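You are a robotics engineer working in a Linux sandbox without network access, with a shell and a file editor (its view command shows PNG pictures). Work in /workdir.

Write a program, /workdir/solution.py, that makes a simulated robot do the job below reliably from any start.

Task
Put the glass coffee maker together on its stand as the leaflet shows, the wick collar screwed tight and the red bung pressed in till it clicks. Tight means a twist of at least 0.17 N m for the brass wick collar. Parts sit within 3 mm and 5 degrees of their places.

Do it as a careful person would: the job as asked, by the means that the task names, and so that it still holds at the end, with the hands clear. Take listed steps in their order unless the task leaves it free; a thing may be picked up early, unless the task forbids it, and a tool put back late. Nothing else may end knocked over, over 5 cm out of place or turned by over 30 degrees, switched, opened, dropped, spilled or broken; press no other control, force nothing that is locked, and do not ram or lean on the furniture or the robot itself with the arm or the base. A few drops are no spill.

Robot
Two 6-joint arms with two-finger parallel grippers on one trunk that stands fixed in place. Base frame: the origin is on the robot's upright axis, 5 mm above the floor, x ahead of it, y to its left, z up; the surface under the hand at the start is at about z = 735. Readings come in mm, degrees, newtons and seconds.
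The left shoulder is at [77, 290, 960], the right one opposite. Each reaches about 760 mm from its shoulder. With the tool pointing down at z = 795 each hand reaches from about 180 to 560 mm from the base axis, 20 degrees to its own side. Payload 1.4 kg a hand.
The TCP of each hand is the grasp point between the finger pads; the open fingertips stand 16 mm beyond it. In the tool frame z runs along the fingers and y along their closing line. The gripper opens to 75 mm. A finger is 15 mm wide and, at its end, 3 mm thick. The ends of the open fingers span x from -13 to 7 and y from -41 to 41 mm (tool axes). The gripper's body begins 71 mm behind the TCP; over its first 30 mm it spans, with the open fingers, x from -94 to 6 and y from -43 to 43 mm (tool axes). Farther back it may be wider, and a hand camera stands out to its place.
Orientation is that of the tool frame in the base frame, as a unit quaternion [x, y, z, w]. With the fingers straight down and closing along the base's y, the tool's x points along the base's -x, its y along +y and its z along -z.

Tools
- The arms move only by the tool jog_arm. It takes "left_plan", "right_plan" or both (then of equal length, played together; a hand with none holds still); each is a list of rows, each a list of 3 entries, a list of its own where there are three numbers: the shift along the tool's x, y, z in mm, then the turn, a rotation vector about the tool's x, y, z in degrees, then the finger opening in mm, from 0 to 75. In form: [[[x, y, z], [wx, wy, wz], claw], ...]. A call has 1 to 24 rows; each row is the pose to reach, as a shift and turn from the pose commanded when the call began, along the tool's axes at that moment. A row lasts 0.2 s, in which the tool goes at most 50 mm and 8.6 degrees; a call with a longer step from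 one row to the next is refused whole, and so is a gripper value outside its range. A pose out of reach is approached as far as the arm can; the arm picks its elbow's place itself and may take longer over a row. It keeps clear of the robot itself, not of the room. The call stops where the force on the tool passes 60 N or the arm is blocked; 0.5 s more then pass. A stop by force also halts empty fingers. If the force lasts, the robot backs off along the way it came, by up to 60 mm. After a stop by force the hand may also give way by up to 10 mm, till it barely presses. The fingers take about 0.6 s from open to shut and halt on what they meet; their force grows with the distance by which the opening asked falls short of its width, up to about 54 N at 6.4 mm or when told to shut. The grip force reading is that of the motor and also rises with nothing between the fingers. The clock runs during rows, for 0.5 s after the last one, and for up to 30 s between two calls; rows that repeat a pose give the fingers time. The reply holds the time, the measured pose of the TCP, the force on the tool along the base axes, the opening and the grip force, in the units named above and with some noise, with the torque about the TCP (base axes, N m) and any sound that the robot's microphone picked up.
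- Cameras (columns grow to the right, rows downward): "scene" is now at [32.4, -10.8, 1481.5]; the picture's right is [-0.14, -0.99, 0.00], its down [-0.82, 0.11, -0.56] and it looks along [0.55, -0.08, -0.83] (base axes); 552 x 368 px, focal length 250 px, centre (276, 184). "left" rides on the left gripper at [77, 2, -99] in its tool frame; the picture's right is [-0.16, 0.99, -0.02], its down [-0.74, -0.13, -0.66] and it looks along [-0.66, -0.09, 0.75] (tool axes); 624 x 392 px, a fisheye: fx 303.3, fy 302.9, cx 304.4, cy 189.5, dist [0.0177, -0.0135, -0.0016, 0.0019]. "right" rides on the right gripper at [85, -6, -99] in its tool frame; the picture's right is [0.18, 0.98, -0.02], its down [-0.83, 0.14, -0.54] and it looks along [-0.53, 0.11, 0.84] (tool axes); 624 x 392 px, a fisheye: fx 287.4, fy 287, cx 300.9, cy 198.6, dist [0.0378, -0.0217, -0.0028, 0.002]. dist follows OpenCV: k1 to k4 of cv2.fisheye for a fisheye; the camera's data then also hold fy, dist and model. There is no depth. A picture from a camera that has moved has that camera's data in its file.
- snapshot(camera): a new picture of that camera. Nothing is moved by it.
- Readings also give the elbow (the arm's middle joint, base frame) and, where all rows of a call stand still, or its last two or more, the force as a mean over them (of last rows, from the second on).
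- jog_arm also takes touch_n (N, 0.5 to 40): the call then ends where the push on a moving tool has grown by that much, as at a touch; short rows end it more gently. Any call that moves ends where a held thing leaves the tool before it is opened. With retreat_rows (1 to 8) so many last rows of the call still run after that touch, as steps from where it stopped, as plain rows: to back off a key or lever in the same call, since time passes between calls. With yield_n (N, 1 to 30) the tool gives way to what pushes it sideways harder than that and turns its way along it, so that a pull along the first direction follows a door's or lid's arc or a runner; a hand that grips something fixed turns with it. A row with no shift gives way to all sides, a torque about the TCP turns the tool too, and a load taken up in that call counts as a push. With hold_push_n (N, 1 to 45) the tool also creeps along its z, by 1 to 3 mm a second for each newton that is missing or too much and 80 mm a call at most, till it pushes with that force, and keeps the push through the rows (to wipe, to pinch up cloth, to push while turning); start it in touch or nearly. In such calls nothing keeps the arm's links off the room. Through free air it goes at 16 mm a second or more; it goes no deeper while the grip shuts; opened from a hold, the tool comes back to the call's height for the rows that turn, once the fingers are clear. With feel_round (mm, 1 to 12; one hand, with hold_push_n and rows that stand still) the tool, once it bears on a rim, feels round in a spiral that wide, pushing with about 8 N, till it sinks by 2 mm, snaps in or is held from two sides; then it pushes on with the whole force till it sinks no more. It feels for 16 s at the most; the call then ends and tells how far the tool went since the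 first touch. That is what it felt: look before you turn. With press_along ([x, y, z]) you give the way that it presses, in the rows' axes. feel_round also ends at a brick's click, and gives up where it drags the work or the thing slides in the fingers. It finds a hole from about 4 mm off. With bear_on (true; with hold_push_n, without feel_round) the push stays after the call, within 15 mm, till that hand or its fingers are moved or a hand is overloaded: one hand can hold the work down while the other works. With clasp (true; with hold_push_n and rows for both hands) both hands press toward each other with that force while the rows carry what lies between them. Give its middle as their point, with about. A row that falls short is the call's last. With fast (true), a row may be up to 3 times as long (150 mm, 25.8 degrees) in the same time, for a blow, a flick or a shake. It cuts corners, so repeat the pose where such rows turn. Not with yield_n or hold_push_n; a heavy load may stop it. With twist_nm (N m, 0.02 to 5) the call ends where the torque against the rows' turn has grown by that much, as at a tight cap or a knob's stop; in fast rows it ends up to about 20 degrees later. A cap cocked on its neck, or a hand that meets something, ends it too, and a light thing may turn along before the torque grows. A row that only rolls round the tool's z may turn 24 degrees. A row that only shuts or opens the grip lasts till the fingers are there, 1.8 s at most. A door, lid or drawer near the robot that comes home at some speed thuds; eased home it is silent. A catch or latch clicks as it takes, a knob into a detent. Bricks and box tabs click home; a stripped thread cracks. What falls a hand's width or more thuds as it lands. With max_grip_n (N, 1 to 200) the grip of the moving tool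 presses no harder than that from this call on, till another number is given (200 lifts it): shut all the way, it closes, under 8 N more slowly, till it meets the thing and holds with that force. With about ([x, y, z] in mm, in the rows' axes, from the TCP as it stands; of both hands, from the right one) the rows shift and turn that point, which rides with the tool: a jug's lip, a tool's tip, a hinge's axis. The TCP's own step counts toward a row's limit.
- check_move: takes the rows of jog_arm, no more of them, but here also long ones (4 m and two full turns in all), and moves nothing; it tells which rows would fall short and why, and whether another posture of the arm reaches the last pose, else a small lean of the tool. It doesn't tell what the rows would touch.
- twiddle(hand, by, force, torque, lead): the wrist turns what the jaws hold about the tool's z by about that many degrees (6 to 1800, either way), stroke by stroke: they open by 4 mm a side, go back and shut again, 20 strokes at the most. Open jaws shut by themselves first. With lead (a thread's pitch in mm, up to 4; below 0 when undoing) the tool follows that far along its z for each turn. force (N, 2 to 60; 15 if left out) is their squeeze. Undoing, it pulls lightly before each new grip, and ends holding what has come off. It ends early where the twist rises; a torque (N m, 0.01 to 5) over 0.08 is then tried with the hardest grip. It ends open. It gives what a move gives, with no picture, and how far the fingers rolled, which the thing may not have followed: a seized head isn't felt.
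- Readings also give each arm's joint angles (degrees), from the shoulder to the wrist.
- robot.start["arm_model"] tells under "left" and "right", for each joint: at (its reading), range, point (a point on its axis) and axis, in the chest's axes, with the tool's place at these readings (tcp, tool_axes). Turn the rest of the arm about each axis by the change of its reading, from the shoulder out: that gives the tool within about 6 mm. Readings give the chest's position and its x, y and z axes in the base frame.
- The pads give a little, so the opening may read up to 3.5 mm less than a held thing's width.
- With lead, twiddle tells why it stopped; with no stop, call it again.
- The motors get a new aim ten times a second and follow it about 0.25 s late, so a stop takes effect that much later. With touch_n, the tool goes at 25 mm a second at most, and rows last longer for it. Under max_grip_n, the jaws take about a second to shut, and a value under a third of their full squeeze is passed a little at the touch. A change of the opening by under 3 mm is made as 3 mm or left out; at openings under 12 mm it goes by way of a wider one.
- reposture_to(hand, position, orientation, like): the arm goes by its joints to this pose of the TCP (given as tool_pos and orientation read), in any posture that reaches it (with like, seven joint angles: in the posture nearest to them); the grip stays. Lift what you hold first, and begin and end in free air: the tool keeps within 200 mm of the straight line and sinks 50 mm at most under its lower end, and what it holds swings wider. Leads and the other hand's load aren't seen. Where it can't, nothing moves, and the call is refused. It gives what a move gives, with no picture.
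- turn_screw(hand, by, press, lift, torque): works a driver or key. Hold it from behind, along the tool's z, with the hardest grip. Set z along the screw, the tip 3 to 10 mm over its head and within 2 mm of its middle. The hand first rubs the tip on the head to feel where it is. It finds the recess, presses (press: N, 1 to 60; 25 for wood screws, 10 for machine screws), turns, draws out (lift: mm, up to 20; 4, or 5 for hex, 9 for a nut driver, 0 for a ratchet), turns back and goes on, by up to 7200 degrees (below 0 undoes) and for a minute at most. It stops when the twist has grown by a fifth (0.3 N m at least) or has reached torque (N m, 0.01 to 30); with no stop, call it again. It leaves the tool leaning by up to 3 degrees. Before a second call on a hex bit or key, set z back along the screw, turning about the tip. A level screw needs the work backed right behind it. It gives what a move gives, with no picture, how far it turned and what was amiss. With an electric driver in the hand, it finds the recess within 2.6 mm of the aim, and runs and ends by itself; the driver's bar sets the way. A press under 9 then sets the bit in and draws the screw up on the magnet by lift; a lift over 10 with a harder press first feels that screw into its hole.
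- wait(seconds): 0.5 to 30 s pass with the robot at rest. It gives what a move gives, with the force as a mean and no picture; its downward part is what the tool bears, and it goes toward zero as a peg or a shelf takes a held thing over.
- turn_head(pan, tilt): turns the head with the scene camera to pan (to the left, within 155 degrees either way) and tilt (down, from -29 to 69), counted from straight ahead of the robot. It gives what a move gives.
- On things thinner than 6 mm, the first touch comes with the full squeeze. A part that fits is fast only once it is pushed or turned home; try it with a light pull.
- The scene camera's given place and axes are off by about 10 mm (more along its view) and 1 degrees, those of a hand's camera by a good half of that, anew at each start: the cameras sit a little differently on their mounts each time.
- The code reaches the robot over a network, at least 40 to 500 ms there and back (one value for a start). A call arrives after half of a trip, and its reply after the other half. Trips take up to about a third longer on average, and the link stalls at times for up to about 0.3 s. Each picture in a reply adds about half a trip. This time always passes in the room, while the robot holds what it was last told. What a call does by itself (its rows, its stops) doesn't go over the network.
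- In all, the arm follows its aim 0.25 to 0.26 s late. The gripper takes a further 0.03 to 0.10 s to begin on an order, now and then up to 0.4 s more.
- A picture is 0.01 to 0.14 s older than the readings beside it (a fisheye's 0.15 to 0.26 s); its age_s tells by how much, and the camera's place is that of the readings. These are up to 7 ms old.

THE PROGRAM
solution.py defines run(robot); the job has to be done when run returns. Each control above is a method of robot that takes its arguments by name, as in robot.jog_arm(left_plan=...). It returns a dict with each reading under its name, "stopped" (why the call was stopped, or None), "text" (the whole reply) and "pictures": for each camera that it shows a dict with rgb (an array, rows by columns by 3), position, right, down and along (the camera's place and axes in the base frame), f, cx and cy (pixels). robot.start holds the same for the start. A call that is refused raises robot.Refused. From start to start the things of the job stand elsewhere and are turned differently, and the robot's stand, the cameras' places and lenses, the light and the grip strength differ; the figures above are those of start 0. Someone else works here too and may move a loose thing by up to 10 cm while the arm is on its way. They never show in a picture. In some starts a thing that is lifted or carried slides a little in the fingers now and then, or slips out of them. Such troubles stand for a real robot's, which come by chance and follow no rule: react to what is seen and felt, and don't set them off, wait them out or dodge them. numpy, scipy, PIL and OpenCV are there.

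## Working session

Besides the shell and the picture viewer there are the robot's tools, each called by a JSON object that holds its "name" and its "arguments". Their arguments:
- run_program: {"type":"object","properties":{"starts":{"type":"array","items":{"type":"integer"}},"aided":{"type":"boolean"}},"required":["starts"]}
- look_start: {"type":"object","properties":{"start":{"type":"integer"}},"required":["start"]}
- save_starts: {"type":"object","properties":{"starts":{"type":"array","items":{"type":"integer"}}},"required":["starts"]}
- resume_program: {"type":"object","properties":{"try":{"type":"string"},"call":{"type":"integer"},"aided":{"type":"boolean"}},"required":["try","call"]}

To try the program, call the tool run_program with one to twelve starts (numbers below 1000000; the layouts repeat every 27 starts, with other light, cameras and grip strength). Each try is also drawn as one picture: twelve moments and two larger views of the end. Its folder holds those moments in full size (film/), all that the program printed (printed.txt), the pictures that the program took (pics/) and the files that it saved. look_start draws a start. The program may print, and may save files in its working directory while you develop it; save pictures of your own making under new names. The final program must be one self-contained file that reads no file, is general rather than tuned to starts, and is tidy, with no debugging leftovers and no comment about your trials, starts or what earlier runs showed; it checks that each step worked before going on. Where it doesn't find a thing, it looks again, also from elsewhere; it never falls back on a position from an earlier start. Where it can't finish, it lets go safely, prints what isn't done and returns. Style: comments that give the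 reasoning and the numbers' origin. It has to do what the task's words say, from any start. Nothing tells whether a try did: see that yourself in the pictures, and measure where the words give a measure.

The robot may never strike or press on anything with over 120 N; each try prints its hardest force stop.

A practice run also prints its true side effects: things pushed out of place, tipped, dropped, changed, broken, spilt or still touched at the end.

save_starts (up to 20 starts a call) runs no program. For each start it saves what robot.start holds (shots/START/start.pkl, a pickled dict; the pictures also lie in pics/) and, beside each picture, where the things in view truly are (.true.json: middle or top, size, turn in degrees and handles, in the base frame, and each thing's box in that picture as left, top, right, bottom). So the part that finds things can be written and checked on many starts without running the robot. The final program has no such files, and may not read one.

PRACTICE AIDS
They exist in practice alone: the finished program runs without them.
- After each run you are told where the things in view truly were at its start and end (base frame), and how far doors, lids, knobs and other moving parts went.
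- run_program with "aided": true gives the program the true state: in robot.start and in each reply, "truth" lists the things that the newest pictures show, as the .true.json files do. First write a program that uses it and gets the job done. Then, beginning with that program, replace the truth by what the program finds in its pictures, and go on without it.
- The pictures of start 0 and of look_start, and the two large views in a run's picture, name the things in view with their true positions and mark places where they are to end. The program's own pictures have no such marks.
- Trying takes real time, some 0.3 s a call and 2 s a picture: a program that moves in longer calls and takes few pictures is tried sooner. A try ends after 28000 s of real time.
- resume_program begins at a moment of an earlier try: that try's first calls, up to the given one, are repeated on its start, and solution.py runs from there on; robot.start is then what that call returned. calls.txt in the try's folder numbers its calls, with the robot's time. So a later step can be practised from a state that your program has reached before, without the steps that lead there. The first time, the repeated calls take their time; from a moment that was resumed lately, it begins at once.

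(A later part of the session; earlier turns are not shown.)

```bash
cd /workdir && wc -l src/*.py && cat src/10_geometry.py src/20_arm.py
```

```text
   137 src/10_geometry.py
   105 src/20_arm.py
   137 src/25_view.py
   131 src/30_calib.py
    78 src/40_shapes.py
    72 src/45_parts.py
   106 src/50_fit.py
    55 src/55_search.py
    74 src/60_world.py
   263 src/70_rig.py
   283 src/80_sight.py
   311 src/85_handle.py
   378 src/90_job.py
     9 src/95_run.py
  2139 total
from collections import namedtuple
from functools import lru_cache
from itertools import combinations, product

import cv2
import numpy as np
from scipy import ndimage, sparse
from scipy.sparse.csgraph import connected_components
from scipy.spatial import cKDTree
from scipy.spatial.transform import Rotation

HANDS = ("left", "right")
SIDE = {"left": 1.0, "right": -1.0}
OTHER = {"left": "right", "right": "left"}
UP = np.array([0.0, 0.0, 1.0])
BASE = np.eye(4)


# ------------------------------------------------------------------ geometry
# Millimetres and degrees throughout; a pose is a 4 x 4 matrix.

def unit(v):
    v = np.asarray(v, float)
    return v / np.maximum(np.linalg.norm(v, axis=-1, keepdims=True), 1e-12)


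def skew(v):
    """Cross-product matrices of one vector or of many."""
    return np.cross(np.eye(3), np.asarray(v, float)[..., None, :])


def turn(rotvec):
    return cv2.Rodrigues(np.radians(np.asarray(rotvec, float)))[0]


def turn_of(matrix):
    return Rotation.from_matrix(matrix).as_rotvec(degrees=True)


def nearest_turn(matrix):
    """The rotation that a matrix of rounded figures stands for."""
    return Rotation.from_matrix(matrix).as_matrix()


def pose(position=(0, 0, 0), axes=np.eye(3)):
    T = np.eye(4)
    T[:3, :3], T[:3, 3] = axes, position
    return T


def inverse(T):
    return pose(-T[:3, :3].T @ T[:3, 3], T[:3, :3].T)


def apply(T, points):
    return np.asarray(points, float) @ T[:3, :3].T + T[:3, 3]


def shifted(T, shift):
    return pose(T[:3, 3] + shift, T[:3, :3])


def between(A, B, t):
    """The pose at the share t of the straight way from A to B."""
    return pose(A[:3, 3] + t * (B[:3, 3] - A[:3, 3]), A[:3, :3] @ turn(t * turn_of(A[:3, :3].T @ B[:3, :3])))


def apart(A, B):
    """Distance and angle between two poses."""
    return float(np.linalg.norm(B[:3, 3] - A[:3, 3])), float(np.linalg.norm(turn_of(A[:3, :3].T @ B[:3, :3])))


def spun(T, angle):
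    """T after a turn about its own z axis."""
    return T @ pose(axes=turn([0, 0, angle]))


def heading(yaw):
    return np.array([np.cos(np.radians(yaw)), np.sin(np.radians(yaw)), 0.0])


def bearing(v):
    return float(np.degrees(np.arctan2(v[1], v[0])))


def wrap(angle):
    return (angle + 180.0) % 360.0 - 180.0


def lean(T):
    """Angle between a part's axis and the vertical."""
    return float(np.degrees(np.arccos(np.clip(T[2, 2], -1, 1))))


def hand_axes(yaw, pitch):
    """Tool axes with a level closing line: pitch 0 points the fingers down, 90 ahead along yaw."""
    return turn([0, 0, yaw]) @ turn([0, -pitch, 0]) @ np.diag([-1.0, 1.0, -1.0])


def hand_yaw(T):
    return bearing(np.cross(T[:3, 1], UP))


class Lens:
    """The pinhole or fisheye model that comes with a picture."""

    def __init__(self, picture):
        self.f = np.array([picture["f"], picture.get("fy", picture["f"])])
        self.c = np.array([picture["cx"], picture["cy"]])
        self.k = np.array(picture["dist"]) if "dist" in picture else None

    def _stretch(self, angle):
        a = angle * angle
        return 1 + a * (self.k[0] + a * (self.k[1] + a * (self.k[2] + a * self.k[3])))

    def project(self, q):
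        if self.k is None:
            return q[..., :2] / np.maximum(q[..., 2:], 1e-3) * self.f + self.c
        r = np.maximum(np.hypot(q[..., 0], q[..., 1]), 1e-9)
        angle = np.minimum(np.arctan2(r, q[..., 2]), 1.5)
        return q[..., :2] * (angle * self._stretch(angle) / r)[..., None] * self.f + self.c

    def jacobian(self, q):
        return np.stack([self.project(q + e) - self.project(q - e) for e in 0.05 * np.eye(3)], -1) / 0.1

    def rays(self, pixels):
        m = (np.asarray(pixels, float) - self.c) / self.f
        if self.k is None:
            return unit(np.concatenate([m, np.ones_like(m[..., :1])], -1))
        angle = r = np.maximum(np.linalg.norm(m, axis=-1), 1e-9)
        for _ in range(6):
            angle = r / self._stretch(angle)
        return np.concatenate([m * (np.sin(angle) / r)[..., None], np.cos(angle)[..., None]], -1)


def camera_pose(picture):
    return pose(picture["position"], nearest_turn(np.array([picture["right"], picture["down"], picture["along"]]).T))


# ---------------------------------------------------------------- arm model

REAL_JOINTS = [0, 1, 3, 4, 5, 6]    # the third of the seven readings is a joint that this arm lacks
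# Masses (kg) of the links beyond joints 2 to 6, estimated from their size, and the give of each
# joint (degrees per N m) that, with these masses, accounts for the sag that the cameras measure.
LINK_MASS = np.array([1.4, 1.0, 0.45, 0.4, 0.7])
JOINT_GIVE = np.array([0.0, 0.05, 0.04, 0.2, 0.8, 0.0])
BACKLASH = np.array([0.08, 0, 0, 0, 0, 0])    # degrees either way; gravity takes it up in the other joints
OFFSETS, CAMERA, SAG, FOOTING = slice(0, 6), slice(6, 12), 12, slice(13, 18)


class ArmModel:
    """Kinematics of one arm, and the errors of its readings as far as they are calibrated.

    `error` holds the joints' constant offsets, the camera's shift and turn in its own axes, the
    relative size of the sag under gravity less one, and the shift and tilt of the arm's foot.
    """

    def __init__(self, start, hand):
        model = start["arm_model"][hand]
        chest = pose(start["chest position"], nearest_turn(np.array(start["chest axes"]).T))
        self.hand = hand
        self.home = np.array(model["at"])[REAL_JOINTS]
        self.limits = np.array(model["range"])[REAL_JOINTS]
        self.points = apply(chest, np.array(model["point"])[REAL_JOINTS])
        self.axes = unit(np.array(model["axis"])[REAL_JOINTS] @ chest[:3, :3].T)
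        self.tool = chest @ pose(model["tcp"], nearest_turn(np.array(model["tool_axes"]).T))
        self.base = self.points[0] * [1, 1, 0]
        self.error = np.zeros(18)
        self.mount = inverse(self.read_pose(start)) @ camera_pose(start["pictures"][hand])

    def read_pose(self, reply):
        return pose(reply[self.hand + "_tool_pos"], Rotation.from_quat(reply[self.hand + "_orientation"]).as_matrix())

    def read_joints(self, reply):
        """The motors' angles. They are read to 0.1 degrees, so the tool's position, read to 0.1 mm, refines them."""
        joints = np.array(reply[self.hand + "_joint angles"])[REAL_JOINTS]
        T, J = self.jacobian(joints)
        J = np.radians(J[:3])
        return joints + J.T @ np.linalg.solve(J @ J.T + np.eye(3), reply[self.hand + "_tool_pos"] - T[:3, 3])

    def chain(self, joints):
        """The tool's pose, and a point on each joint's axis with that axis."""
        R, t, points, axes = np.eye(3), np.zeros(3), np.zeros((6, 3)), np.zeros((6, 3))
        for i in range(6):
            points[i], axes[i] = R @ self.points[i] + t, R @ self.axes[i]
            R = R @ turn(self.axes[i] * (joints[i] - self.home[i]))
            t = points[i] - R @ self.points[i]
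        return pose(t, R) @ self.tool, points, axes

    def jacobian(self, joints):
        """The tool's pose, and its shift and turn per radian of each joint."""
        T, points, axes = self.chain(joints)
        return T, np.vstack([(skew(axes) @ (T[:3, 3] - points)[..., None])[..., 0].T, axes.T])

    def invert(self, target, guess):
        """The chain's angles for a pose, or None (damped least squares; a radian counts as 200 mm)."""
        joints, last, scale = np.array(guess, float), np.inf, np.radians([1, 1, 1, 200, 200, 200])
        for _ in range(40):
            T, J = self.jacobian(joints)
            miss = np.r_[target[:3, 3] - T[:3, 3], scale[3:] * turn_of(target[:3, :3] @ T[:3, :3].T)]
            size, J = np.linalg.norm(miss), J * scale[:, None]
            if size < 0.02 or abs(last - size) < 1e-3 * size:
                break
            step = np.linalg.solve(J.T @ J + 0.01 * np.eye(6), J.T @ miss)
            joints, last = joints + step * min(1, 25 / np.abs(step).max()), size
            joints = np.clip(joints, self.limits[:, 0] - 8, self.limits[:, 1] + 8)
        return joints if size < 0.2 else None

    def sag(self, joints):
        T, points, axes = self.chain(joints)
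        centres = np.vstack([(points[1:4] + points[2:5]) / 2, points[5], apply(T, [-40, 0, -95])])
        moments = np.cumsum((centres * LINK_MASS[:, None])[::-1], 0)[::-1]
        masses = np.cumsum(LINK_MASS[::-1])[::-1]
        torque = (skew(moments - masses[:, None] * points[1:]) @ (-9.81e-3 * UP) * axes[1:]).sum(1)
        return JOINT_GIVE * np.r_[0, torque]

    def deviation(self, joints):
        return self.error[OFFSETS] + (1 + self.error[SAG]) * self.sag(joints)

    def footing(self):
        R = turn([*self.error[FOOTING][3:], 0])
        return pose(self.points[0] - R @ self.points[0] + self.error[FOOTING][:3], R)

    def true_chain(self, joints):
        """As chain, but where the arm truly is at these angles of its motors."""
        T, points, axes = self.chain(joints + self.deviation(joints))
        footing = self.footing()
        return footing @ T, apply(footing, points), axes @ footing[:3, :3].T

    def camera(self):
        """The camera's true pose in the tool frame."""
        return self.mount @ pose(self.error[CAMERA][:3], turn(self.error[CAMERA][3:]))

    def solve(self, target, guess):
        """Motor angles that truly put the tool at the target, or None."""
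        links = self.invert(inverse(self.footing()) @ target, guess)
        return None if links is None else links - self.deviation(links - self.error[OFFSETS])

    def slack(self, joints):
        """Degrees left to the nearest joint limit; the elbow is straight at 14, and stiff near it."""
        low = np.maximum(self.limits[:, 0], [-180, -180, 22, -180, 8, -180])
        return float(np.minimum(joints - low, self.limits[:, 1] - joints).min())
```

```bash
cd /workdir && cat src/70_rig.py
```

```text
# ------------------------------------------------------------------- moving

OPEN = 75.0
ROWS = 24       # the most that a call takes
MARGIN = 22.0   # kept from things on the way: fast moves trail and cut corners by up to 15 mm
# From how the joints trail their aims, in free air and when bearing on the table: the springs
# (80 and 10 N m a radian, here per degree) and the degrees that friction holds each joint back.
STIFFNESS = np.radians([80, 80, 80, 10, 10, 10])
FRICTION = np.array([0.11, 0.2, 0.13, 0.19, 0.16, 0.14])
# A fading tremor of the aims leaves each joint where it would be without friction. With these
# signs the joints' swings all but cancel at the tool.
TREMOR = FRICTION * [1, 1, -1, 1, 1, -1]


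class Dropped(Trouble):
    def __init__(self, name, hand):
        super().__init__(f"the {name} slipped out of the {hand} hand")
        self.name, self.hand = name, hand


class Rig:
    """The robot as calibrated: where its hands truly are, and how to bring them somewhere."""

    def __init__(self, robot, world):
        self.robot, self.world, self.reply = robot, world, robot.start
        self.models = {hand: ArmModel(robot.start, hand) for hand in HANDS}
        self.motors = {hand: self.models[hand].read_joints(robot.start) for hand in HANDS}
        self.aim = dict(self.motors)
        self.aim_unsure = dict.fromkeys(HANDS, False)
        # Per joint: the backlash taken up, and what the aim is ahead for friction and for the load.
        self.play, self.drag, self.bias = ({hand: np.zeros(6) for hand in HANDS} for _ in range(3))
        self.opening = dict.fromkeys(HANDS, OPEN)    # as last ordered
        self.loads = {}                              # per hand, the held part's name and pose in the tool frame
        self.span = {}                               # per hand, the opening that was read on that part
        self.heard = ""

    def call(self, name, **arguments):
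        self.reply = getattr(self.robot, name)(**arguments)
        for hand in HANDS:
            motors = self.models[hand].read_joints(self.reply)
            self.play[hand] = np.clip(self.play[hand] + motors - self.motors[hand], -BACKLASH, BACKLASH)
            self.motors[hand] = motors
        self.heard += f" {self.reply.get('heard') or ''}"
        return self.reply

    def joints(self, hand):
        return self.motors[hand] - self.play[hand]

    def tool(self, hand):
        return self.models[hand].true_chain(self.joints(hand))[0]

    def held(self, hand):
        """Pose of the part in the hand."""
        return self.tool(hand) @ self.loads[hand][1]

    def width(self, hand):
        return self.reply[hand + "_width"]

    def look(self, hand):
        self.call("wait", seconds=0.5)    # a picture is up to 0.26 s old, so the arm must have been still
        picture, model = self.robot.snapshot(camera=hand)["pictures"][hand], self.models[hand]
        # The camera's place is given more finely than the joints' angles.
        self.motors[hand] = model.invert(camera_pose(picture) @ inverse(model.mount), self.motors[hand])
        return View(hand, picture, self.models, {h: self.joints(h) for h in HANDS}, {h: self.width(h) for h in HANDS}, self.loads)

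    # ---- what is free

    def solve(self, hand, T, guess=None, slack=3.0):
        """Motor angles for a true pose that keep off the joints' limits, or None."""
        model = self.models[hand]
        if guess is None:
            # Elbow up, arm turned toward the target, wrist rolled to the hand's heading.
            azimuth = bearing(T[:3, 3] - model.base)
            guess = [azimuth * model.axes[0][2], 35, 95, 0, 90, np.clip(wrap(hand_yaw(T) - azimuth), -100, 100)]
        joints = model.solve(T, guess)
        return joints if joints is not None and model.slack(joints) >= slack else None

    def clearance(self, hand, joints, width=None, touching=(), wary=False):
        """Least distance of the arm and its load from the room and the other arm.

        The fingers and the load may come as near as they like to the things named in touching.
        """
        T, pivots, _ = self.models[hand].true_chain(joints)
        points = gripper_points(round(self.width(hand) if width is None else width))
        fingers, body = points[points[:, 2] > -70], points[points[:, 2] <= -70]
        if hand in self.loads:
            name, grip = self.loads[hand]
            fingers = np.vstack([fingers, apply(grip, SHAPES[name].surface)])
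        centres, radii = arm_balls(self.models[hand], T, pivots)
        groups = ((apply(T, fingers), 0.0, touching), (np.vstack([centres, apply(T, body)]), np.r_[radii, np.zeros(len(body))], ()))
        gaps = [self.arm_gap(OTHER[hand], points, radii) for points, radii, _ in groups if OTHER[hand] not in touching]
        return min(gaps + [self.world.clearance(*group, wary) for group in groups])

    def arm_gap(self, hand, points, radii):
        """Least distance from some balls to an arm and to what it holds."""
        T, pivots, _ = self.models[hand].true_chain(self.motors[hand])
        centres, sizes = arm_balls(self.models[hand], T, pivots)
        gaps = (np.linalg.norm(points[:, None] - centres, axis=-1) - sizes).min(1)
        gaps = np.minimum(gaps, gripper_tree(round(self.width(hand))).query(apply(inverse(T), points), distance_upper_bound=200)[0] - 3)
        if hand in self.loads:
            name, grip = self.loads[hand]
            gaps = np.minimum(gaps, SHAPES[name].distance(apply(inverse(T @ grip), points)))
        return float((gaps - radii).min())

    def route(self, hand, goal):
        """Postures that lead to the goal: straight if that is free, else over and behind things."""
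        start, model = self.motors[hand], self.models[hand]
        ends = np.array([model.true_chain(joints)[0][:3, 3] for joints in (start, goal)])
        tight = np.array([self.clearance(hand, joints) for joints in (start, goal)])
        tight = tight - 0.3 * np.abs(tight) - 1

        def is_free(first, last, wary=False):
            # The margin asked for grows with the distance from the ends, where it may be tight.
            sweep = np.abs(np.radians(last - first)) @ [700, 700, 500, 300, 220, 130]    # mm that any point moves at most
            share = 0.0
            while share < 1:
                joints = first + share * (last - first)
                room = self.clearance(hand, joints, wary=wary)
                if room < min(MARGIN, *(tight + 0.15 * np.linalg.norm(ends - model.true_chain(joints)[0][:3, 3], axis=1))):
                    return False
                share += np.clip(room - MARGIN / 2, 8.0, 80.0) / max(sweep, 1e-6)
            return True

        def detours(joints):
            T = model.true_chain(joints)[0]
            back = unit((model.base - T[:3, 3]) * [1, 1, 0])
            for up, behind in ((50, 0), (0, 60), (70, 60), (130, 20), (0, 150), (130, 110), (220, 40), (220, 140), (320, 80), (320, 200)):
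                via = self.solve(hand, shifted(T, up * UP + behind * back), joints)
                if via is not None and is_free(joints, via):
                    yield via

        if is_free(start, goal, wary=np.linalg.norm(ends[1] - ends[0]) > 40):
            return [goal]
        ways = [[a, b, goal] for a, b in product([start, *detours(start)], [goal, *detours(goal)])]
        ways.sort(key=lambda way: np.abs(np.diff([start] + way, axis=0))[:, :4].sum())
        return next((way for wary in (True, False) for way in ways if is_free(way[0], way[1], wary)), None)

    # ---- moves

    def jog(self, hand, aims, **options):
        """Send postures as rows; False if the robot stopped. Rows count from the last aim, so that is kept track of."""
        model = self.models[hand]
        for first in range(0, len(aims), ROWS):
            origin, batch = inverse(model.chain(self.aim[hand])[0]), aims[first:first + ROWS]
            steps = [origin @ model.chain(aim)[0] for aim in batch]
            rows = [[T[:3, 3].tolist(), turn_of(T[:3, :3]).tolist(), self.opening[hand]] for T in steps]
            reply = self.call("jog_arm", **{hand + "_plan": rows}, **options)
            stopped = reply["stopped"] or any("out of reach" in key for key in reply)
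            # After a stop the robot has put its aim about where the arm is.
            self.aim[hand] = self.motors[hand] if stopped else batch[-1]
            self.aim_unsure[hand] |= bool(stopped)
            self.feel_loads()
            if stopped:
                return False
        return True

    def feel_loads(self):
        for hand in list(self.loads):
            if self.width(hand) < self.span[hand] - 5:
                name, grip = self.loads.pop(hand)
                self.world.places[name] = self.tool(hand) @ grip
                raise Dropped(name, hand)

    def sweep(self, hand, aims, pace):
        """Rows through these aims at so many mm each (a fifth as many degrees), easing in and out if fast."""
        marks = np.vstack([aims[:1]] + [np.linspace(a, b, int(np.abs(b - a).max() / 3) + 2)[1:] for a, b in zip(aims[:-1], aims[1:])])
        poses = [self.models[hand].chain(mark)[0] for mark in marks]
        length = np.cumsum([0] + [max(distance, 5 * angle, 1e-6) for distance, angle in map(apart, poses[:-1], poses[1:])])
        weights = np.ones(int(length[-1] / pace) + 1)
        if pace > 12 and length[-1] > 12:
            weights = np.r_[0.4, weights, 0.4]
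        along = np.cumsum(weights) / weights.sum() * length[-1]
        return list(np.stack([np.interp(along, length, angles) for angles in marks.T], 1))

    def lead(self, hand, postures):
        """Aims that bring the motors to these postures: each joint's is ahead by what its friction takes."""
        aims, last = [], self.motors[hand]
        for posture in postures:
            self.drag[hand] = np.where(np.abs(posture - last) > 0.05, FRICTION * np.sign(posture - last), self.drag[hand])
            aims.append(posture + self.bias[hand] + self.drag[hand])
            last = posture
        return aims

    def adapt(self, hand):
        """In free air, what the arm is still off its aim comes from its load: allow for it from now on."""
        if self.aim_unsure[hand]:
            self.aim[hand], self.aim_unsure[hand] = self.motors[hand] + self.bias[hand] + self.drag[hand], False
        # Every move ends some 0.15 degrees off by chance, so a small surprise counts for little.
        surprise = self.aim[hand] - self.motors[hand] - self.drag[hand] - self.bias[hand]
        self.bias[hand] = self.bias[hand] + np.clip(np.abs(surprise).max(), 0.35, 0.9) * surprise

    def relax(self, hand):
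        """Put the aim where the arm is: a load then rests on its support, and the hand stays put when it lets go."""
        self.bias[hand], self.drag[hand] = np.zeros(6), np.zeros(6)
        self.jog(hand, self.sweep(hand, np.array([self.aim[hand], self.motors[hand]]), 6))

    def travel(self, hand, goal, way=None):
        """Bring the arm to a posture by a free way."""
        way = way or self.route(hand, goal)
        if way is None:
            raise Trouble(f"no free way for the {hand} arm")
        aims, pace = [self.aim[hand]] + self.lead(hand, way), 24 if hand in self.loads else 38
        rows = [row for leg in zip(aims[:-1], aims[1:]) for row in self.sweep(hand, np.array(leg), pace)]
        if not self.jog(hand, rows) or np.abs(self.motors[hand] - goal).max() > 6:
            raise Trouble(f"the {hand} arm did not get through")
        self.adapt(hand)

    def follow(self, hand, poses, pace, force=(0, 0, 0), point=(0, 0, 0), **options):
        """Go through true poses while bearing with a force at a point of the tool frame.

        The joints are springs of very unlike stiffness, so an aim straight beyond the point would
        push askew. Each joint's aim is instead ahead by just the torque that the force asks of it.
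        """
        postures, torques = [self.motors[hand]], []
        for target in poses:
            joints = self.solve(hand, target, postures[-1], slack=-3)
            if joints is None:
                raise Trouble(f"out of the {hand} arm's reach")
            T, pivots, axes = self.models[hand].true_chain(joints)
            postures.append(joints + self.play[hand])
            torques.append(np.cross(axes, apply(T, point) - pivots) @ force / 1000)
        aims = np.array(self.lead(hand, postures[1:])) + np.array(torques) / STIFFNESS
        return self.jog(hand, self.sweep(hand, np.vstack([self.aim[hand], aims]), pace), **options)

    def move(self, hand, target, pace=10.0, free=True):
        """Go straight to a true pose; free says that nothing is touched there."""
        start = self.tool(hand)
        distance, angle = apart(start, target)
        count = int(max(distance / 10, angle / 5)) + 1
        if not self.follow(hand, [between(start, target, (n + 1) / count) for n in range(count)], pace):
            raise Trouble(f"the {hand} hand was stopped")
        if free:
            self.adapt(hand)

    def ease(self, hand, target, rows=2):
        """A move of some millimetres, spread over so many rows, and freed of friction by the tremor."""
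        joints = self.solve(hand, target, self.motors[hand], slack=-3)
        if joints is None:
            raise Trouble(f"out of the {hand} arm's reach")
        row = np.arange(1, rows + 6)[:, None]
        share, swing = np.minimum(row / rows, 1), (-1) ** row * np.interp(row, [1, rows + 4, rows + 5], [2.2, 0.8, 0])
        self.jog(hand, list((1 - share) * self.aim[hand] + share * (joints + self.bias[hand]) + swing * TREMOR))
        self.drag[hand], self.play[hand] = np.zeros(6), np.zeros(6)

    def settle(self, hand, target, tolerance=1.2, point=(0, 0, 0)):
        """Bring a point of the tool frame to its place in free air; each try lands within about a millimetre."""
        for attempt in range(6):
            miss = np.linalg.norm((apply(self.tool(hand), point) - apply(target, point)) * [1, 1, 0.6])
            if miss < tolerance * (1 + 0.15 * attempt):
                return
            if miss > 8:
                self.move(hand, target, pace=6)
            else:
                self.ease(hand, target)
                self.adapt(hand)

    def grip(self, hand, opening, **options):
        """Order an opening, wait for the fingers and return the width that they reach."""
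        self.opening[hand] = float(opening)
        self.jog(hand, [self.aim[hand]] * 4, **options)
        return self.width(hand)
```

```bash
cd /workdir && cat src/25_view.py src/30_calib.py src/40_shapes.py src/45_parts.py
```

```text
# ------------------------------------------------------ gripper and pictures

# Outline of a finger as the hand's camera sees it, measured from pictures at several openings:
# tool x, distance outward from the pad's face, tool z. It runs down the slanted far edge of the
# inner face, round the tip and back up the outer edge.
FINGER_OUTLINE = np.array([[-44.6, 1.9, -30.0], [-18.1, 0.15, -0.3], [-5.2, 0.15, 14.2], [5.1, 0.2, 14.2],
                           [5.7, 2.7, 14.2], [5.9, 7.6, -13.5], [6.05, 21.5, -47.1]])
# The same as functions of z: x of the far edge, and the inner and outer face's distance from the pad's.
FINGER_FAR_EDGE = ([-57, -44, -30, -0.3, 14.2], [-94, -66, -44.6, -18.1, -5.2])
FINGER_SPLAY = ([-66, 0], [4, 0])
FINGER_THICKNESS = ([-66, -47.1, -13.5, 14.2], [27, 21.5, 7.6, 2.7])


def in_gripper(points, width, margin=0.0):
    """Which points (tool axes) lie in the fingers, the gripper's body or the wrist."""
    x, y, z = points[..., 0], np.abs(points[..., 1]), points[..., 2]
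    far_edge, thickness = np.interp(z - margin, *FINGER_FAR_EDGE), np.interp(z - margin, *FINGER_THICKNESS)
    splay = np.interp(z, *FINGER_SPLAY)
    finger = ((z < 14.2 + margin) & (z > -71) & (x < 6 + margin) & (x > far_edge - margin)
              & (y > width / 2 + splay - margin) & (y < width / 2 + thickness + margin))
    body = (z < -58 + margin) & (z > -101) & (np.abs(x + 44) < 50 + margin) & (y < max(45, width / 2 + 27) + margin)
    wrist = (z <= -101) & (z > -260) & (np.hypot(x + 44, y) < 32 + margin)
    return finger | body | wrist


def gripper_depth(lens, mount, width, shape):
    """Per pixel, the distance to the hand's own gripper: infinite where the view is free."""
    rows, columns = np.mgrid[0:shape[0]:2, 0:shape[1]:2]
    rays = (lens.rays(np.dstack([columns, rows])) @ mount[:3, :3].T).astype(np.float32)
    depth = np.full(rows.shape, np.inf, np.float32)
    # A ray can enter only through the face toward the camera (x = 6) or a finger's inner face.
    with np.errstate(divide="ignore", invalid="ignore"):
        entries = [(5.9 - mount[0, 3]) / rays[..., 0]] + [
            (np.sign(rays[..., 1]) * (width / 2 + inset) - mount[1, 3]) / rays[..., 1] for inset in (0.3, 1.2, 2.5, 4.1)]
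    for t in entries + [np.full(rows.shape, d, np.float32) for d in (90, 110, 130)]:
        t = np.clip(np.nan_to_num(t), 0, 400)
        hit = in_gripper(mount[:3, 3] + t[..., None] * rays, width)
        depth[hit] = np.minimum(depth[hit], t[hit])
    return cv2.resize(cv2.erode(depth, np.ones((3, 3))), shape[::-1], interpolation=cv2.INTER_NEAREST)


class View:
    """A picture, with where its camera and both hands were when it was taken."""

    def __init__(self, name, picture, models, joints, widths, loads=()):
        self.name, self.rgb, self.lens = name, np.ascontiguousarray(picture["rgb"]), Lens(picture)
        self.models, self.joints, self.widths, self.loads = models, dict(joints), dict(widths), dict(loads)
        self.T = camera_pose(picture)
        self.features = self.depth = None
        self.open = np.ones(self.rgb.shape[:2], bool)
        # The square root evens out the contrast of dark and bright things.
        self.smooth = cv2.GaussianBlur(np.sqrt(self.rgb.astype(np.float32) / 255), (0, 0), 0.7)
        self.place()
        if name in HANDS:
            self.mask_gripper()

    def place(self):
        """Work out the true poses of the hands and the camera anew, with the calibration as it stands."""
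        self.arms = {hand: self.models[hand].true_chain(self.joints[hand]) for hand in HANDS}
        self.hands = {hand: arm[0] for hand, arm in self.arms.items()}
        if self.name in HANDS:
            self.T = self.hands[self.name] @ self.models[self.name].camera()

    def mask_gripper(self):
        self.depth = gripper_depth(self.lens, self.models[self.name].camera(), self.widths[self.name], self.rgb.shape[:2])
        rows, columns = np.mgrid[:self.rgb.shape[0], :self.rgb.shape[1]]
        self.depth[np.hypot(columns - self.lens.c[0], rows - self.lens.c[1]) > 1.08 * self.lens.f[0]] = 0    # dark corners
        self.open = np.isinf(self.depth)

    def pixels(self, points):
        return self.lens.project(apply(inverse(self.T), points))

    def sees(self, points):
        """Which points lie in the picture and not behind the hand's own gripper."""
        q = apply(inverse(self.T), points)
        uv = np.round(self.lens.project(q)).astype(int)
        size = np.array(self.rgb.shape[1::-1])
        seen = (q[..., 2] > 5) & ((uv > 2) & (uv < size - 3)).all(-1)
        if self.depth is not None:
            uv = np.clip(uv, 0, size - 1)
            seen &= np.linalg.norm(q, axis=-1) < self.depth[uv[..., 1], uv[..., 0]] - 2
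        return seen


def sample(image, pixels):
    """Bilinear samples of an image at an array of pixel positions (rows by columns by 2)."""
    pixels = pixels.astype(np.float32)
    return cv2.remap(image, pixels[..., 0], pixels[..., 1], cv2.INTER_LINEAR, borderMode=cv2.BORDER_REPLICATE)


def peak(profiles):
    """Place of each row's maximum, interpolated by a parabola, and its height."""
    rows = np.arange(len(profiles))
    k = np.clip(profiles.argmax(1), 1, profiles.shape[1] - 2)
    a, b, c = profiles[rows, k - 1], profiles[rows, k], profiles[rows, k + 1]
    return k + np.clip(0.5 * (a - c) / np.minimum(a - 2 * b + c, -1e-9), -1, 1), b


def fit_mount(model, views):
    """The camera's error from the outline of the open fingers: (six values, information, share fitting).

    In the mean of many views the room blurs into a backdrop that is lighter than the fingers.
    """
    lens, width = views[0].lens, views[0].widths[model.hand]
    image = cv2.GaussianBlur(np.mean([v.rgb.max(2) for v in views], 0).astype(np.float32), (0, 0), 0.6)
    counts = np.maximum(2, np.linalg.norm(np.diff(FINGER_OUTLINE, axis=0), axis=1) // 1.5).astype(int)
    along = np.concatenate([i + (np.arange(n) + 0.5) / n for i, n in enumerate(counts)])
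    sides = np.repeat([1, -1], len(along))

    def outline(shift):
        finger = np.stack([np.interp(along + shift, range(len(FINGER_OUTLINE)), c) for c in FINGER_OUTLINE.T], 1)
        finger[:, 1] += width / 2
        return np.vstack([finger, finger * [1, -1, 1]])

    def pixels(error, points):
        return lens.project(apply(inverse(model.mount @ pose(error[:3], turn(error[3:]))), points))

    points, ahead, spread = outline(0), outline(0.01), ERROR_SPREAD[CAMERA]
    fits = []
    # A camera 12 mm off moves the outline by 30 px, so the search begins from a grid of shifts.
    for start in [[x, y, 0, 0, 0, 0] for x in (-8.0, 0.0, 8.0) for y in (-8.0, 0.0, 8.0)]:
        error = np.array(start)
        for reach in (20, 16, 12, 8, 5, 3, 2, 2):
            uv = pixels(error, points)
            outward = unit(pixels(error, ahead) - uv)[:, ::-1] * [1, -1] * sides[:, None]
            steps = np.arange(-reach - 0.5, reach + 0.6, 0.5)
            line = sample(image, uv[:, None] + steps[:, None] * outward[:, None])
            place, height = peak(line[:, 2:] - line[:, :-2])
            miss = 0.5 * place - reach
            weight = (height > 4) * (uv[:, 1] < image.shape[0] - 4) / (1 + (miss / max(0.3, reach / 3)) ** 2) / 0.3 ** 2
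            J = np.stack([((pixels(error + e, points) - uv) * outward).sum(1) / 0.01 for e in 0.01 * np.eye(6)], 1)
            information = J.T @ (J * weight[:, None])
            error = error + np.linalg.solve(information + np.diag(spread ** -2), J.T @ (weight * miss) - error / spread ** 2)
        fits.append((error, information, float(np.mean((np.abs(miss) < 0.5) & (height > 4)))))
    return max(fits, key=lambda fit: fit[2])


# -------------------------------------------------------------- calibration

# Spread expected of ArmModel.error: the wrist's offsets make up the 2 to 6 degrees by which the
# hand may be off, the camera's figures are those of the robot's data sheet, and an arm's foot
# stands about a centimetre and a degree off its drawing.
ERROR_SPREAD = np.array([1.0, 0.5, 0.5, 3.0, 3.0, 3.0, 5.0, 5.0, 5.0, 0.6, 0.6, 0.6, 0.25, 9.0, 5.0, 3.0, 0.5, 1.0])
ERRORS = len(ERROR_SPREAD)


def find_features(view):
    """SIFT points of a view, off the gripper: pixels, sizes and RootSIFT descriptors."""
    grey = (255 * (cv2.cvtColor(view.rgb, cv2.COLOR_RGB2GRAY) / 255.0) ** 0.7).astype(np.uint8)
    sift = cv2.SIFT_create(1200, contrastThreshold=0.015, enable_precise_upscale=True)
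    keys, codes = sift.detectAndCompute(grey, cv2.erode(view.open.astype(np.uint8), np.ones((9, 9))))
    if len(keys) < 2:
        return np.zeros((2, 2)), np.ones(2), np.zeros((2, 128), np.float32)
    codes = np.sqrt(codes / codes.sum(1, keepdims=True)).astype(np.float32)
    return np.array([k.pt for k in keys]), np.array([k.size for k in keys]), codes


def match_features(a, b):
    """Index pairs of the features that two views share and that fit one epipolar geometry."""
    none = np.zeros((0, 2), int)
    if a.T[:3, 2] @ b.T[:3, 2] < 0.5:
        return none
    likeness = a.features[2] @ b.features[2].T
    i = np.arange(len(likeness))
    j, back = likeness.argmax(1), likeness.argmax(0)
    best = likeness[i, j]
    likeness[i, j] = 0
    ra, rb = a.lens.rays(a.features[0]), b.lens.rays(b.features[0][j])
    off_plane = np.cross(ra @ a.T[:3, :3].T, rb @ b.T[:3, :3].T) @ unit(b.T[:3, 3] - a.T[:3, 3])
    keep = ((1 - best < 0.64 * (1 - likeness.max(1))) & (back[j] == i)    # Lowe's ratio, 0.8 squared
            & (np.abs(off_plane) < 0.17) & (ra[:, 2] > 0.25) & (rb[:, 2] > 0.25))
    if keep.sum() < 14:
        return none
    ra, rb = ra[keep], rb[keep]
    _, fits = cv2.findEssentialMat(ra[:, :2] / ra[:, 2:], rb[:, :2] / rb[:, 2:], np.eye(3), cv2.RANSAC, 0.999, 0.004)
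    if fits is None or np.count_nonzero(fits) < 14:
        return none
    return np.c_[i[keep], j[keep]][fits.ravel() > 0]


def feature_tracks(views):
    """Features seen in three views or more: for each sighting its view, point, pixel and size."""
    for view in views:
        if view.features is None:
            view.features = find_features(view)
    first = np.cumsum([0] + [len(v.features[0]) for v in views])
    links = np.vstack([match_features(views[a], views[b]) + [first[a], first[b]]
                       for a in range(len(views)) for b in range(a)])
    count, track = connected_components(
        sparse.coo_matrix((np.ones(len(links)), links.T), (first[-1], first[-1])), directed=False)
    owner = np.repeat(np.arange(len(views)), np.diff(first))
    length = np.bincount(track)
    distinct = np.bincount(np.unique(track * len(views) + owner) // len(views), minlength=count)
    keep = ((length >= 3) & (distinct >= 0.85 * length))[track]
    return (owner[keep], np.unique(track[keep], return_inverse=True)[1],
            np.vstack([v.features[0] for v in views])[keep], np.concatenate([v.features[1] for v in views])[keep])


def sum_by(index, values, count):
    total = np.zeros((count,) + values.shape[1:])
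    np.add.at(total, index, values)
    return total


def error_jacobian(view, points):
    """Pixels of scene points, and their change with the points and with the errors of the view's arm."""
    model, (_, pivots, axes) = view.models[view.name], view.arms[view.name]
    q = apply(inverse(view.T), points)
    J = view.lens.jacobian(q)
    by_point = J @ view.T[:3, :3].T
    by_joint = np.radians(by_point @ np.cross(points[:, None] - pivots, axes).transpose(0, 2, 1))
    by_sag = by_joint @ model.sag(view.joints[view.name])[:, None]
    by_tilt = np.radians(by_point @ skew(points - pivots[0]))[..., :2]
    return view.lens.project(q), by_point, np.concatenate([by_joint, -J, np.radians(J @ skew(q)), by_sag, -by_point, by_tilt], -1)


def adjust_bundle(models, views, mounts):
    """Fit both arms' errors to the features that their cameras saw from many postures.

    mounts gives, per hand, the camera's error as the fingers' outline shows it, with its
    information matrix. Returns the scene points that fit and the sightings that fit per hand.
    """
    owner, point, pixels, size = feature_tracks(views)
    if len(owner) < 100:
        return np.zeros((0, 3)), dict.fromkeys(HANDS, 0)
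    count = point.max() + 1
    of_view = [owner == i for i in range(len(views))]
    block = {hand: slice(n * ERRORS, (n + 1) * ERRORS) for n, hand in enumerate(HANDS)}
    rays = np.zeros((len(owner), 3))
    for view, own in zip(views, of_view):
        rays[own] = view.lens.rays(pixels[own]) @ view.T[:3, :3].T
    eyes = np.array([v.T[:3, 3] for v in views])[owner]
    # Nearest point to its rays, drawn weakly to half a metre's distance where they are parallel.
    across = 1.0005 * np.eye(3) - rays[:, :, None] * rays[:, None, :]
    X = np.linalg.solve(sum_by(point, across, count), sum_by(point, across @ (eyes + 500 * rays)[..., None], count))[..., 0]
    # The tolerance (px) shrinks as the fit improves, so that false matches drop out.
    for tolerance in [20] * 4 + [8] * 3 + [3] * 4 + [1.5] * 4 + [0.8] * 8:
        miss, by_point, by_error = -pixels, np.zeros((len(owner), 2, 3)), np.zeros((len(owner), 2, 2 * ERRORS))
        for view, own in zip(views, of_view):
            view.place()
            seen, by_point[own], by_error[own, :, block[view.name]] = error_jacobian(view, X[point[own]])
            miss[own] += seen
        distance = np.linalg.norm(miss, axis=1)
        weight = (2 / (1 + (distance / tolerance) ** 2) / np.maximum(1, size / 4) ** 2)[:, None, None]
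        weighted_point, weighted_error = (weight * by_point).transpose(0, 2, 1), (weight * by_error).transpose(0, 2, 1)
        Hpp = sum_by(point, weighted_point @ by_point, count)
        Hpp = np.linalg.inv(Hpp * (1 + 1e-4 * np.eye(3)) + 1e-6 * np.eye(3))
        Hep, gp = sum_by(point, weighted_error @ by_point, count), sum_by(point, weighted_point @ miss[..., None], count)
        H = (weighted_error @ by_error).sum(0) - (Hep @ Hpp @ Hep.transpose(0, 2, 1)).sum(0)
        g = ((weighted_error @ miss[..., None]).sum(0) - (Hep @ Hpp @ gp).sum(0))[:, 0]
        for hand in HANDS:
            own, error = block[hand], models[hand].error
            H[own, own] += np.diag(ERROR_SPREAD ** -2)
            g[own] += error * ERROR_SPREAD ** -2
            H[own, own][CAMERA, CAMERA] += mounts[hand][1]
            g[own][CAMERA] += mounts[hand][1] @ (error[CAMERA] - mounts[hand][0])
        step = -np.linalg.solve(H, g)
        move = -(Hpp @ (gp + Hep.transpose(0, 2, 1) @ step[:, None]))[..., 0]
        X += move * np.minimum(1, 300 / np.maximum(np.linalg.norm(move, axis=1), 1e-9))[:, None]
        for hand in HANDS:
            models[hand].error += step[block[hand]]
    for view in views:
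        view.place()
    fits = distance < 1.0
    names = np.array([v.name for v in views])[owner]
    return X[np.bincount(point[fits], minlength=count) >= 3], {h: int((fits & (names == h)).sum()) for h in HANDS}


# ------------------------------------------------------------------- shapes

def circle(radius, height, spacing):
    """Points round a level circle, and their tangents."""
    a = np.linspace(0, 2 * np.pi, max(8, int(2 * np.pi * radius / spacing)), endpoint=False)
    return np.c_[radius * np.cos(a), radius * np.sin(a), np.full_like(a, height)], np.c_[-np.sin(a), np.cos(a), 0 * a]


class Lathe:
    """A part that is round about its z axis, with z = 0 at its foot.

    outline is the closed cross-section as (radius, height), anticlockwise. circles are the creases
    and colour changes that show in a picture, walls the stretches of outline whose silhouette does.
    """

    def __init__(self, outline, circles, walls):
        self.outline, self.circles, self.walls = np.array(outline, float), circles, walls
        self.radius, self.height = self.outline.max(0)
        section = np.zeros((int(4 * self.height) + 241, int(4 * self.radius) + 121), np.uint8)
        mirrored = np.where(self.outline[:, :1] == 0, self.outline - [30, 0], self.outline)
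        cv2.fillPoly(section, [np.round(4 * (mirrored + [0, 30])).astype(np.int32)], 1)
        self.field = (ndimage.distance_transform_edt(1 - section) - ndimage.distance_transform_edt(section)) / 4
        # Points 8 mm apart stand for the part when it is carried past things.
        rings = np.vstack([np.linspace(p, q, int(np.linalg.norm(q - p) / 8) + 1, endpoint=False)
                           for p, q in zip(self.outline[:-1], self.outline[1:])])
        self.surface = np.vstack([circle(r, z, 8)[0] for r, z in rings])

    def distance(self, points):
        """Signed distance to the surface, from a table in quarter millimetres that reaches 30 mm out."""
        row, column = 4 * (points[..., 2] + 30), 4 * np.hypot(points[..., 0], points[..., 1])
        i, j = np.clip(row, 0, self.field.shape[0] - 1), np.minimum(column, self.field.shape[1] - 1)
        return self.field[(i + 0.5).astype(int), (j + 0.5).astype(int)] + np.hypot(row - i, column - j) / 4

    def edges(self, eye, spacing):
        """Points on the lines that an eye at this place may see, and their tangents."""
        points, tangents = [np.zeros((0, 3))], [np.zeros((0, 3))]
        for r, z in self.circles:
            rim, along = circle(r, z, spacing)
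            points.append(rim)
            tangents.append(along)
        for r0, z0, r1, z1 in self.walls:
            # The silhouette of a cone is the line along which its normal is square to the sight line.
            cosine = (r0 + (r1 - r0) / (z1 - z0) * (eye[2] - z0)) / max(np.hypot(eye[0], eye[1]), 1e-6)
            if abs(cosine) < 0.97:
                n = max(1, int(np.hypot(r1 - r0, z1 - z0) / spacing))
                t = (np.arange(n)[:, None] + 0.5) / n
                for a in np.arctan2(eye[1], eye[0]) + np.arccos(cosine) * np.array([1, -1]):
                    foot, head = np.array([r0 * np.cos(a), r0 * np.sin(a), z0]), np.array([r1 * np.cos(a), r1 * np.sin(a), z1])
                    points.append(foot + t * (head - foot))
                    tangents.append(np.tile(unit(head - foot), (n, 1)))
        return np.vstack(points), np.vstack(tangents)


class Upper:
    """A shape of which only the edges above some height count."""

    def __init__(self, shape, level):
        self.shape, self.level, self.height, self.distance = shape, level, shape.height + level, shape.distance

    def edges(self, eye, spacing):
        points, tangents = self.shape.edges(eye, spacing)
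        return points[points[:, 2] >= self.level], tangents[points[:, 2] >= self.level]


def cylinder(radius, height):
    return Lathe([(0, 0), (radius, 0), (radius, height), (0, height)], [], [])


def arc(radius, centre, first, last, count=10):
    """Outline of a ball's belt between two heights."""
    a = np.linspace(np.arcsin((first - centre) / radius), np.arcsin((last - centre) / radius), count)
    return [(radius * np.cos(t), centre + radius * np.sin(t)) for t in a]


def stretches(outline):
    return [(*p, *q) for p, q in zip(outline[:-1], outline[1:])]


def box_distance(points, centre, half, rounding=0.0):
    """Signed distance to an upright box with rounded corners."""
    q = np.abs(points - centre) - half + [rounding, rounding, 0]
    level = np.hypot(*np.maximum(q[..., :2], 0).T).T + np.minimum(q[..., :2].max(-1), 0) - rounding
    return np.hypot(np.maximum(level, 0), np.maximum(q[..., 2], 0)) + np.minimum(np.maximum(level, q[..., 2]), 0)


class Stand:
    """The stand, with its origin on the table under the ring's middle and x toward its post.

    The guide for the burner is a U of low rails that opens toward -x.
    """

    PLATE_TOP, RING_TOP = 13.0, 84.0
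    radius, height = 115.0, 90.0
    ring = Lathe([(29.5, 74.5), (37, 74.5), (37, 84), (30.5, 84)],
                 circles=[(37, 84), (37, 74.5), (30.5, 84), (29.5, 74.5)], walls=[(37, 74.5, 37, 84)])
    post = Lathe([(0, 13), (9, 13), (9, 20), (5.2, 23), (5.2, 86), (0, 90)], circles=[], walls=[(5.2, 25, 5.2, 72)])
    post_place = np.array([53.0, 0.0, 0.0])
    # Straight edges of the half with y > 0: plate's top and foot, rails' top and foot, lead-in.
    lines = np.array([(-97, 0, 13, -97, 40, 13), (-79, 58, 13, 55, 58, 13), (73, 40, 13, 73, 0, 13),
                      (-97, 0, 0, -97, 40, 0), (-79, 58, 0, 55, 58, 0),
                      (-20, 26.4, 19, 25, 26.4, 19), (26.5, 25, 19, 26.5, 0, 19),
                      (-20, 26.4, 13, 25, 26.4, 13), (26.5, 25, 13, 26.5, 0, 13), (-40, 31.5, 19, -24, 27.2, 19)], float)

    def distance(self, points):
        half = np.where([False, True, False], np.abs(points), points)
        return np.min([box_distance(points, [-12, 0, 6.5], [85, 58, 6.5], 18),
                       self.ring.distance(points), self.post.distance(points - self.post_place),
                       box_distance(points, [44, 0, 79], [8, 5, 4.5]),
                       box_distance(half, [5, 30.5, 16], [28, 4.1, 3]), box_distance(half, [-33, 34, 16], [10, 4.5, 3]),
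                       box_distance(points, [30, 0, 16], [3.5, 34, 3])], 0)

    def edges(self, eye, spacing):
        ring, post = self.ring.edges(eye, spacing), self.post.edges(eye - self.post_place, spacing)
        points, tangents = [ring[0], post[0] + self.post_place], [ring[1], post[1]]
        for line in np.vstack([self.lines, self.lines * [1, -1, 1, 1, -1, 1]]):
            count = int(np.linalg.norm(line[3:] - line[:3]) / spacing) + 1
            points.append(line[:3] + (np.arange(count)[:, None] + 0.5) / count * (line[3:] - line[:3]))
            tangents.append(np.tile(unit(line[3:] - line[:3]), (count, 1)))
        return np.vstack(points), np.vstack(tangents)


# All sizes are measured from close pictures of the parts, good to about half a millimetre.
GLOBE_BALL = arc(44.3, 42.5, 13.0, 81.0)
SHAPES = {
    "stand": Stand(),
    "collar": Lathe([(0, 0), (15, 0), (15, 12.5), (11, 14.3), (3.7, 14.5), (3.7, 19.5), (2, 22), (0, 22)],
                    circles=[(15, 0), (15, 12.5), (3.7, 14.5)], walls=[(15, 0, 15, 12.5), (3.7, 14.5, 3.7, 19.5)]),
    "burner": Lathe([(0, 0), (26, 0), (26, 23.2), (19.5, 30), (10, 31), (10, 38), (6.5, 38), (6.5, 25), (0, 25)],
                    circles=[(26, 0), (26, 23.2), (10, 38), (6.5, 38)],
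                    walls=[(26, 0, 26, 23.2), (26, 23.2, 19.5, 30), (10, 31, 10, 38)]),
    "lamp": Lathe([(0, 0), (26, 0), (26, 23.2), (19.5, 30), (15, 30.4), (15, 43), (11, 44.8), (3.7, 45), (3.7, 50), (2, 52.5), (0, 52.5)],
                  circles=[(26, 0), (26, 23.2), (15, 30.5), (15, 43), (3.7, 45)],    # the burner with its collar screwed on
                  walls=[(26, 0, 26, 23.2), (26, 23.2, 19.5, 30), (15, 30.5, 15, 43), (3.7, 45, 3.7, 50)]),
    "bung": Lathe([(7, 0), (15.2, 0), (17.4, 4), (17.4, 14.3), (22, 14.3), (22, 26.7), (8, 26.7), (7, 23)],
                  circles=[(15.2, 0), (22, 14.3), (22, 26.7), (8, 26.7)], walls=[(17.4, 4, 17.4, 14.3), (22, 14.3, 22, 26.7)]),
    "lid": Lathe([(0, 0), (30, 0), (30, 6.6), (38, 6.6), (38, 9.6), (10, 16), (11, 18), (11, 33), (8, 35), (0, 35)],
                 circles=[(30, 0), (38, 6.6), (38, 9.6), (11, 33)], walls=[(11, 18, 11, 33)]),
    "globe": Lathe([(0, 0), (27, 0), (28, 9), (36, 9), (36, 11.3)] + GLOBE_BALL
                   + [(20.5, 93), (21.2, 93), (21.2, 122.3), (20.5, 125), (17.7, 125), (17.7, 85), (0, 85)],
                   circles=[(27, 0), (36, 9), (36, 11.3), (21.2, 93), (21.2, 122.3), (17.7, 125)],
                   walls=[(21.2, 93, 21.2, 122.3)] + stretches(GLOBE_BALL)),
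    "funnel": Lathe([(4.5, 0), (6.5, 0), (6.5, 100), (13, 100), (13, 111), (36, 138), (36, 184), (36.7, 184), (36.7, 192),
                     (33, 192), (33, 139), (4.5, 108)],
                    circles=[(6.5, 0), (36.7, 184), (36.7, 192), (33, 192)],
                    walls=[(36.7, 184, 36.7, 192), (36, 138, 36, 184), (13, 111, 36, 138), (13, 100, 13, 111), (6.5, 0, 6.5, 100)]),
    "rod": Lathe([(0, 0), (3.5, 0), (3.5, 24), (11.3, 35), (3.8, 42), (3.8, 77), (6.6, 79), (6.6, 96), (3.7, 97.5), (0, 97.5)],
                 circles=[(3.7, 97.5)], walls=[(5.4, 26, 11.3, 35), (11.3, 35, 3.8, 42), (3.8, 42, 3.8, 77), (6.6, 79, 6.6, 96)]),
}
```

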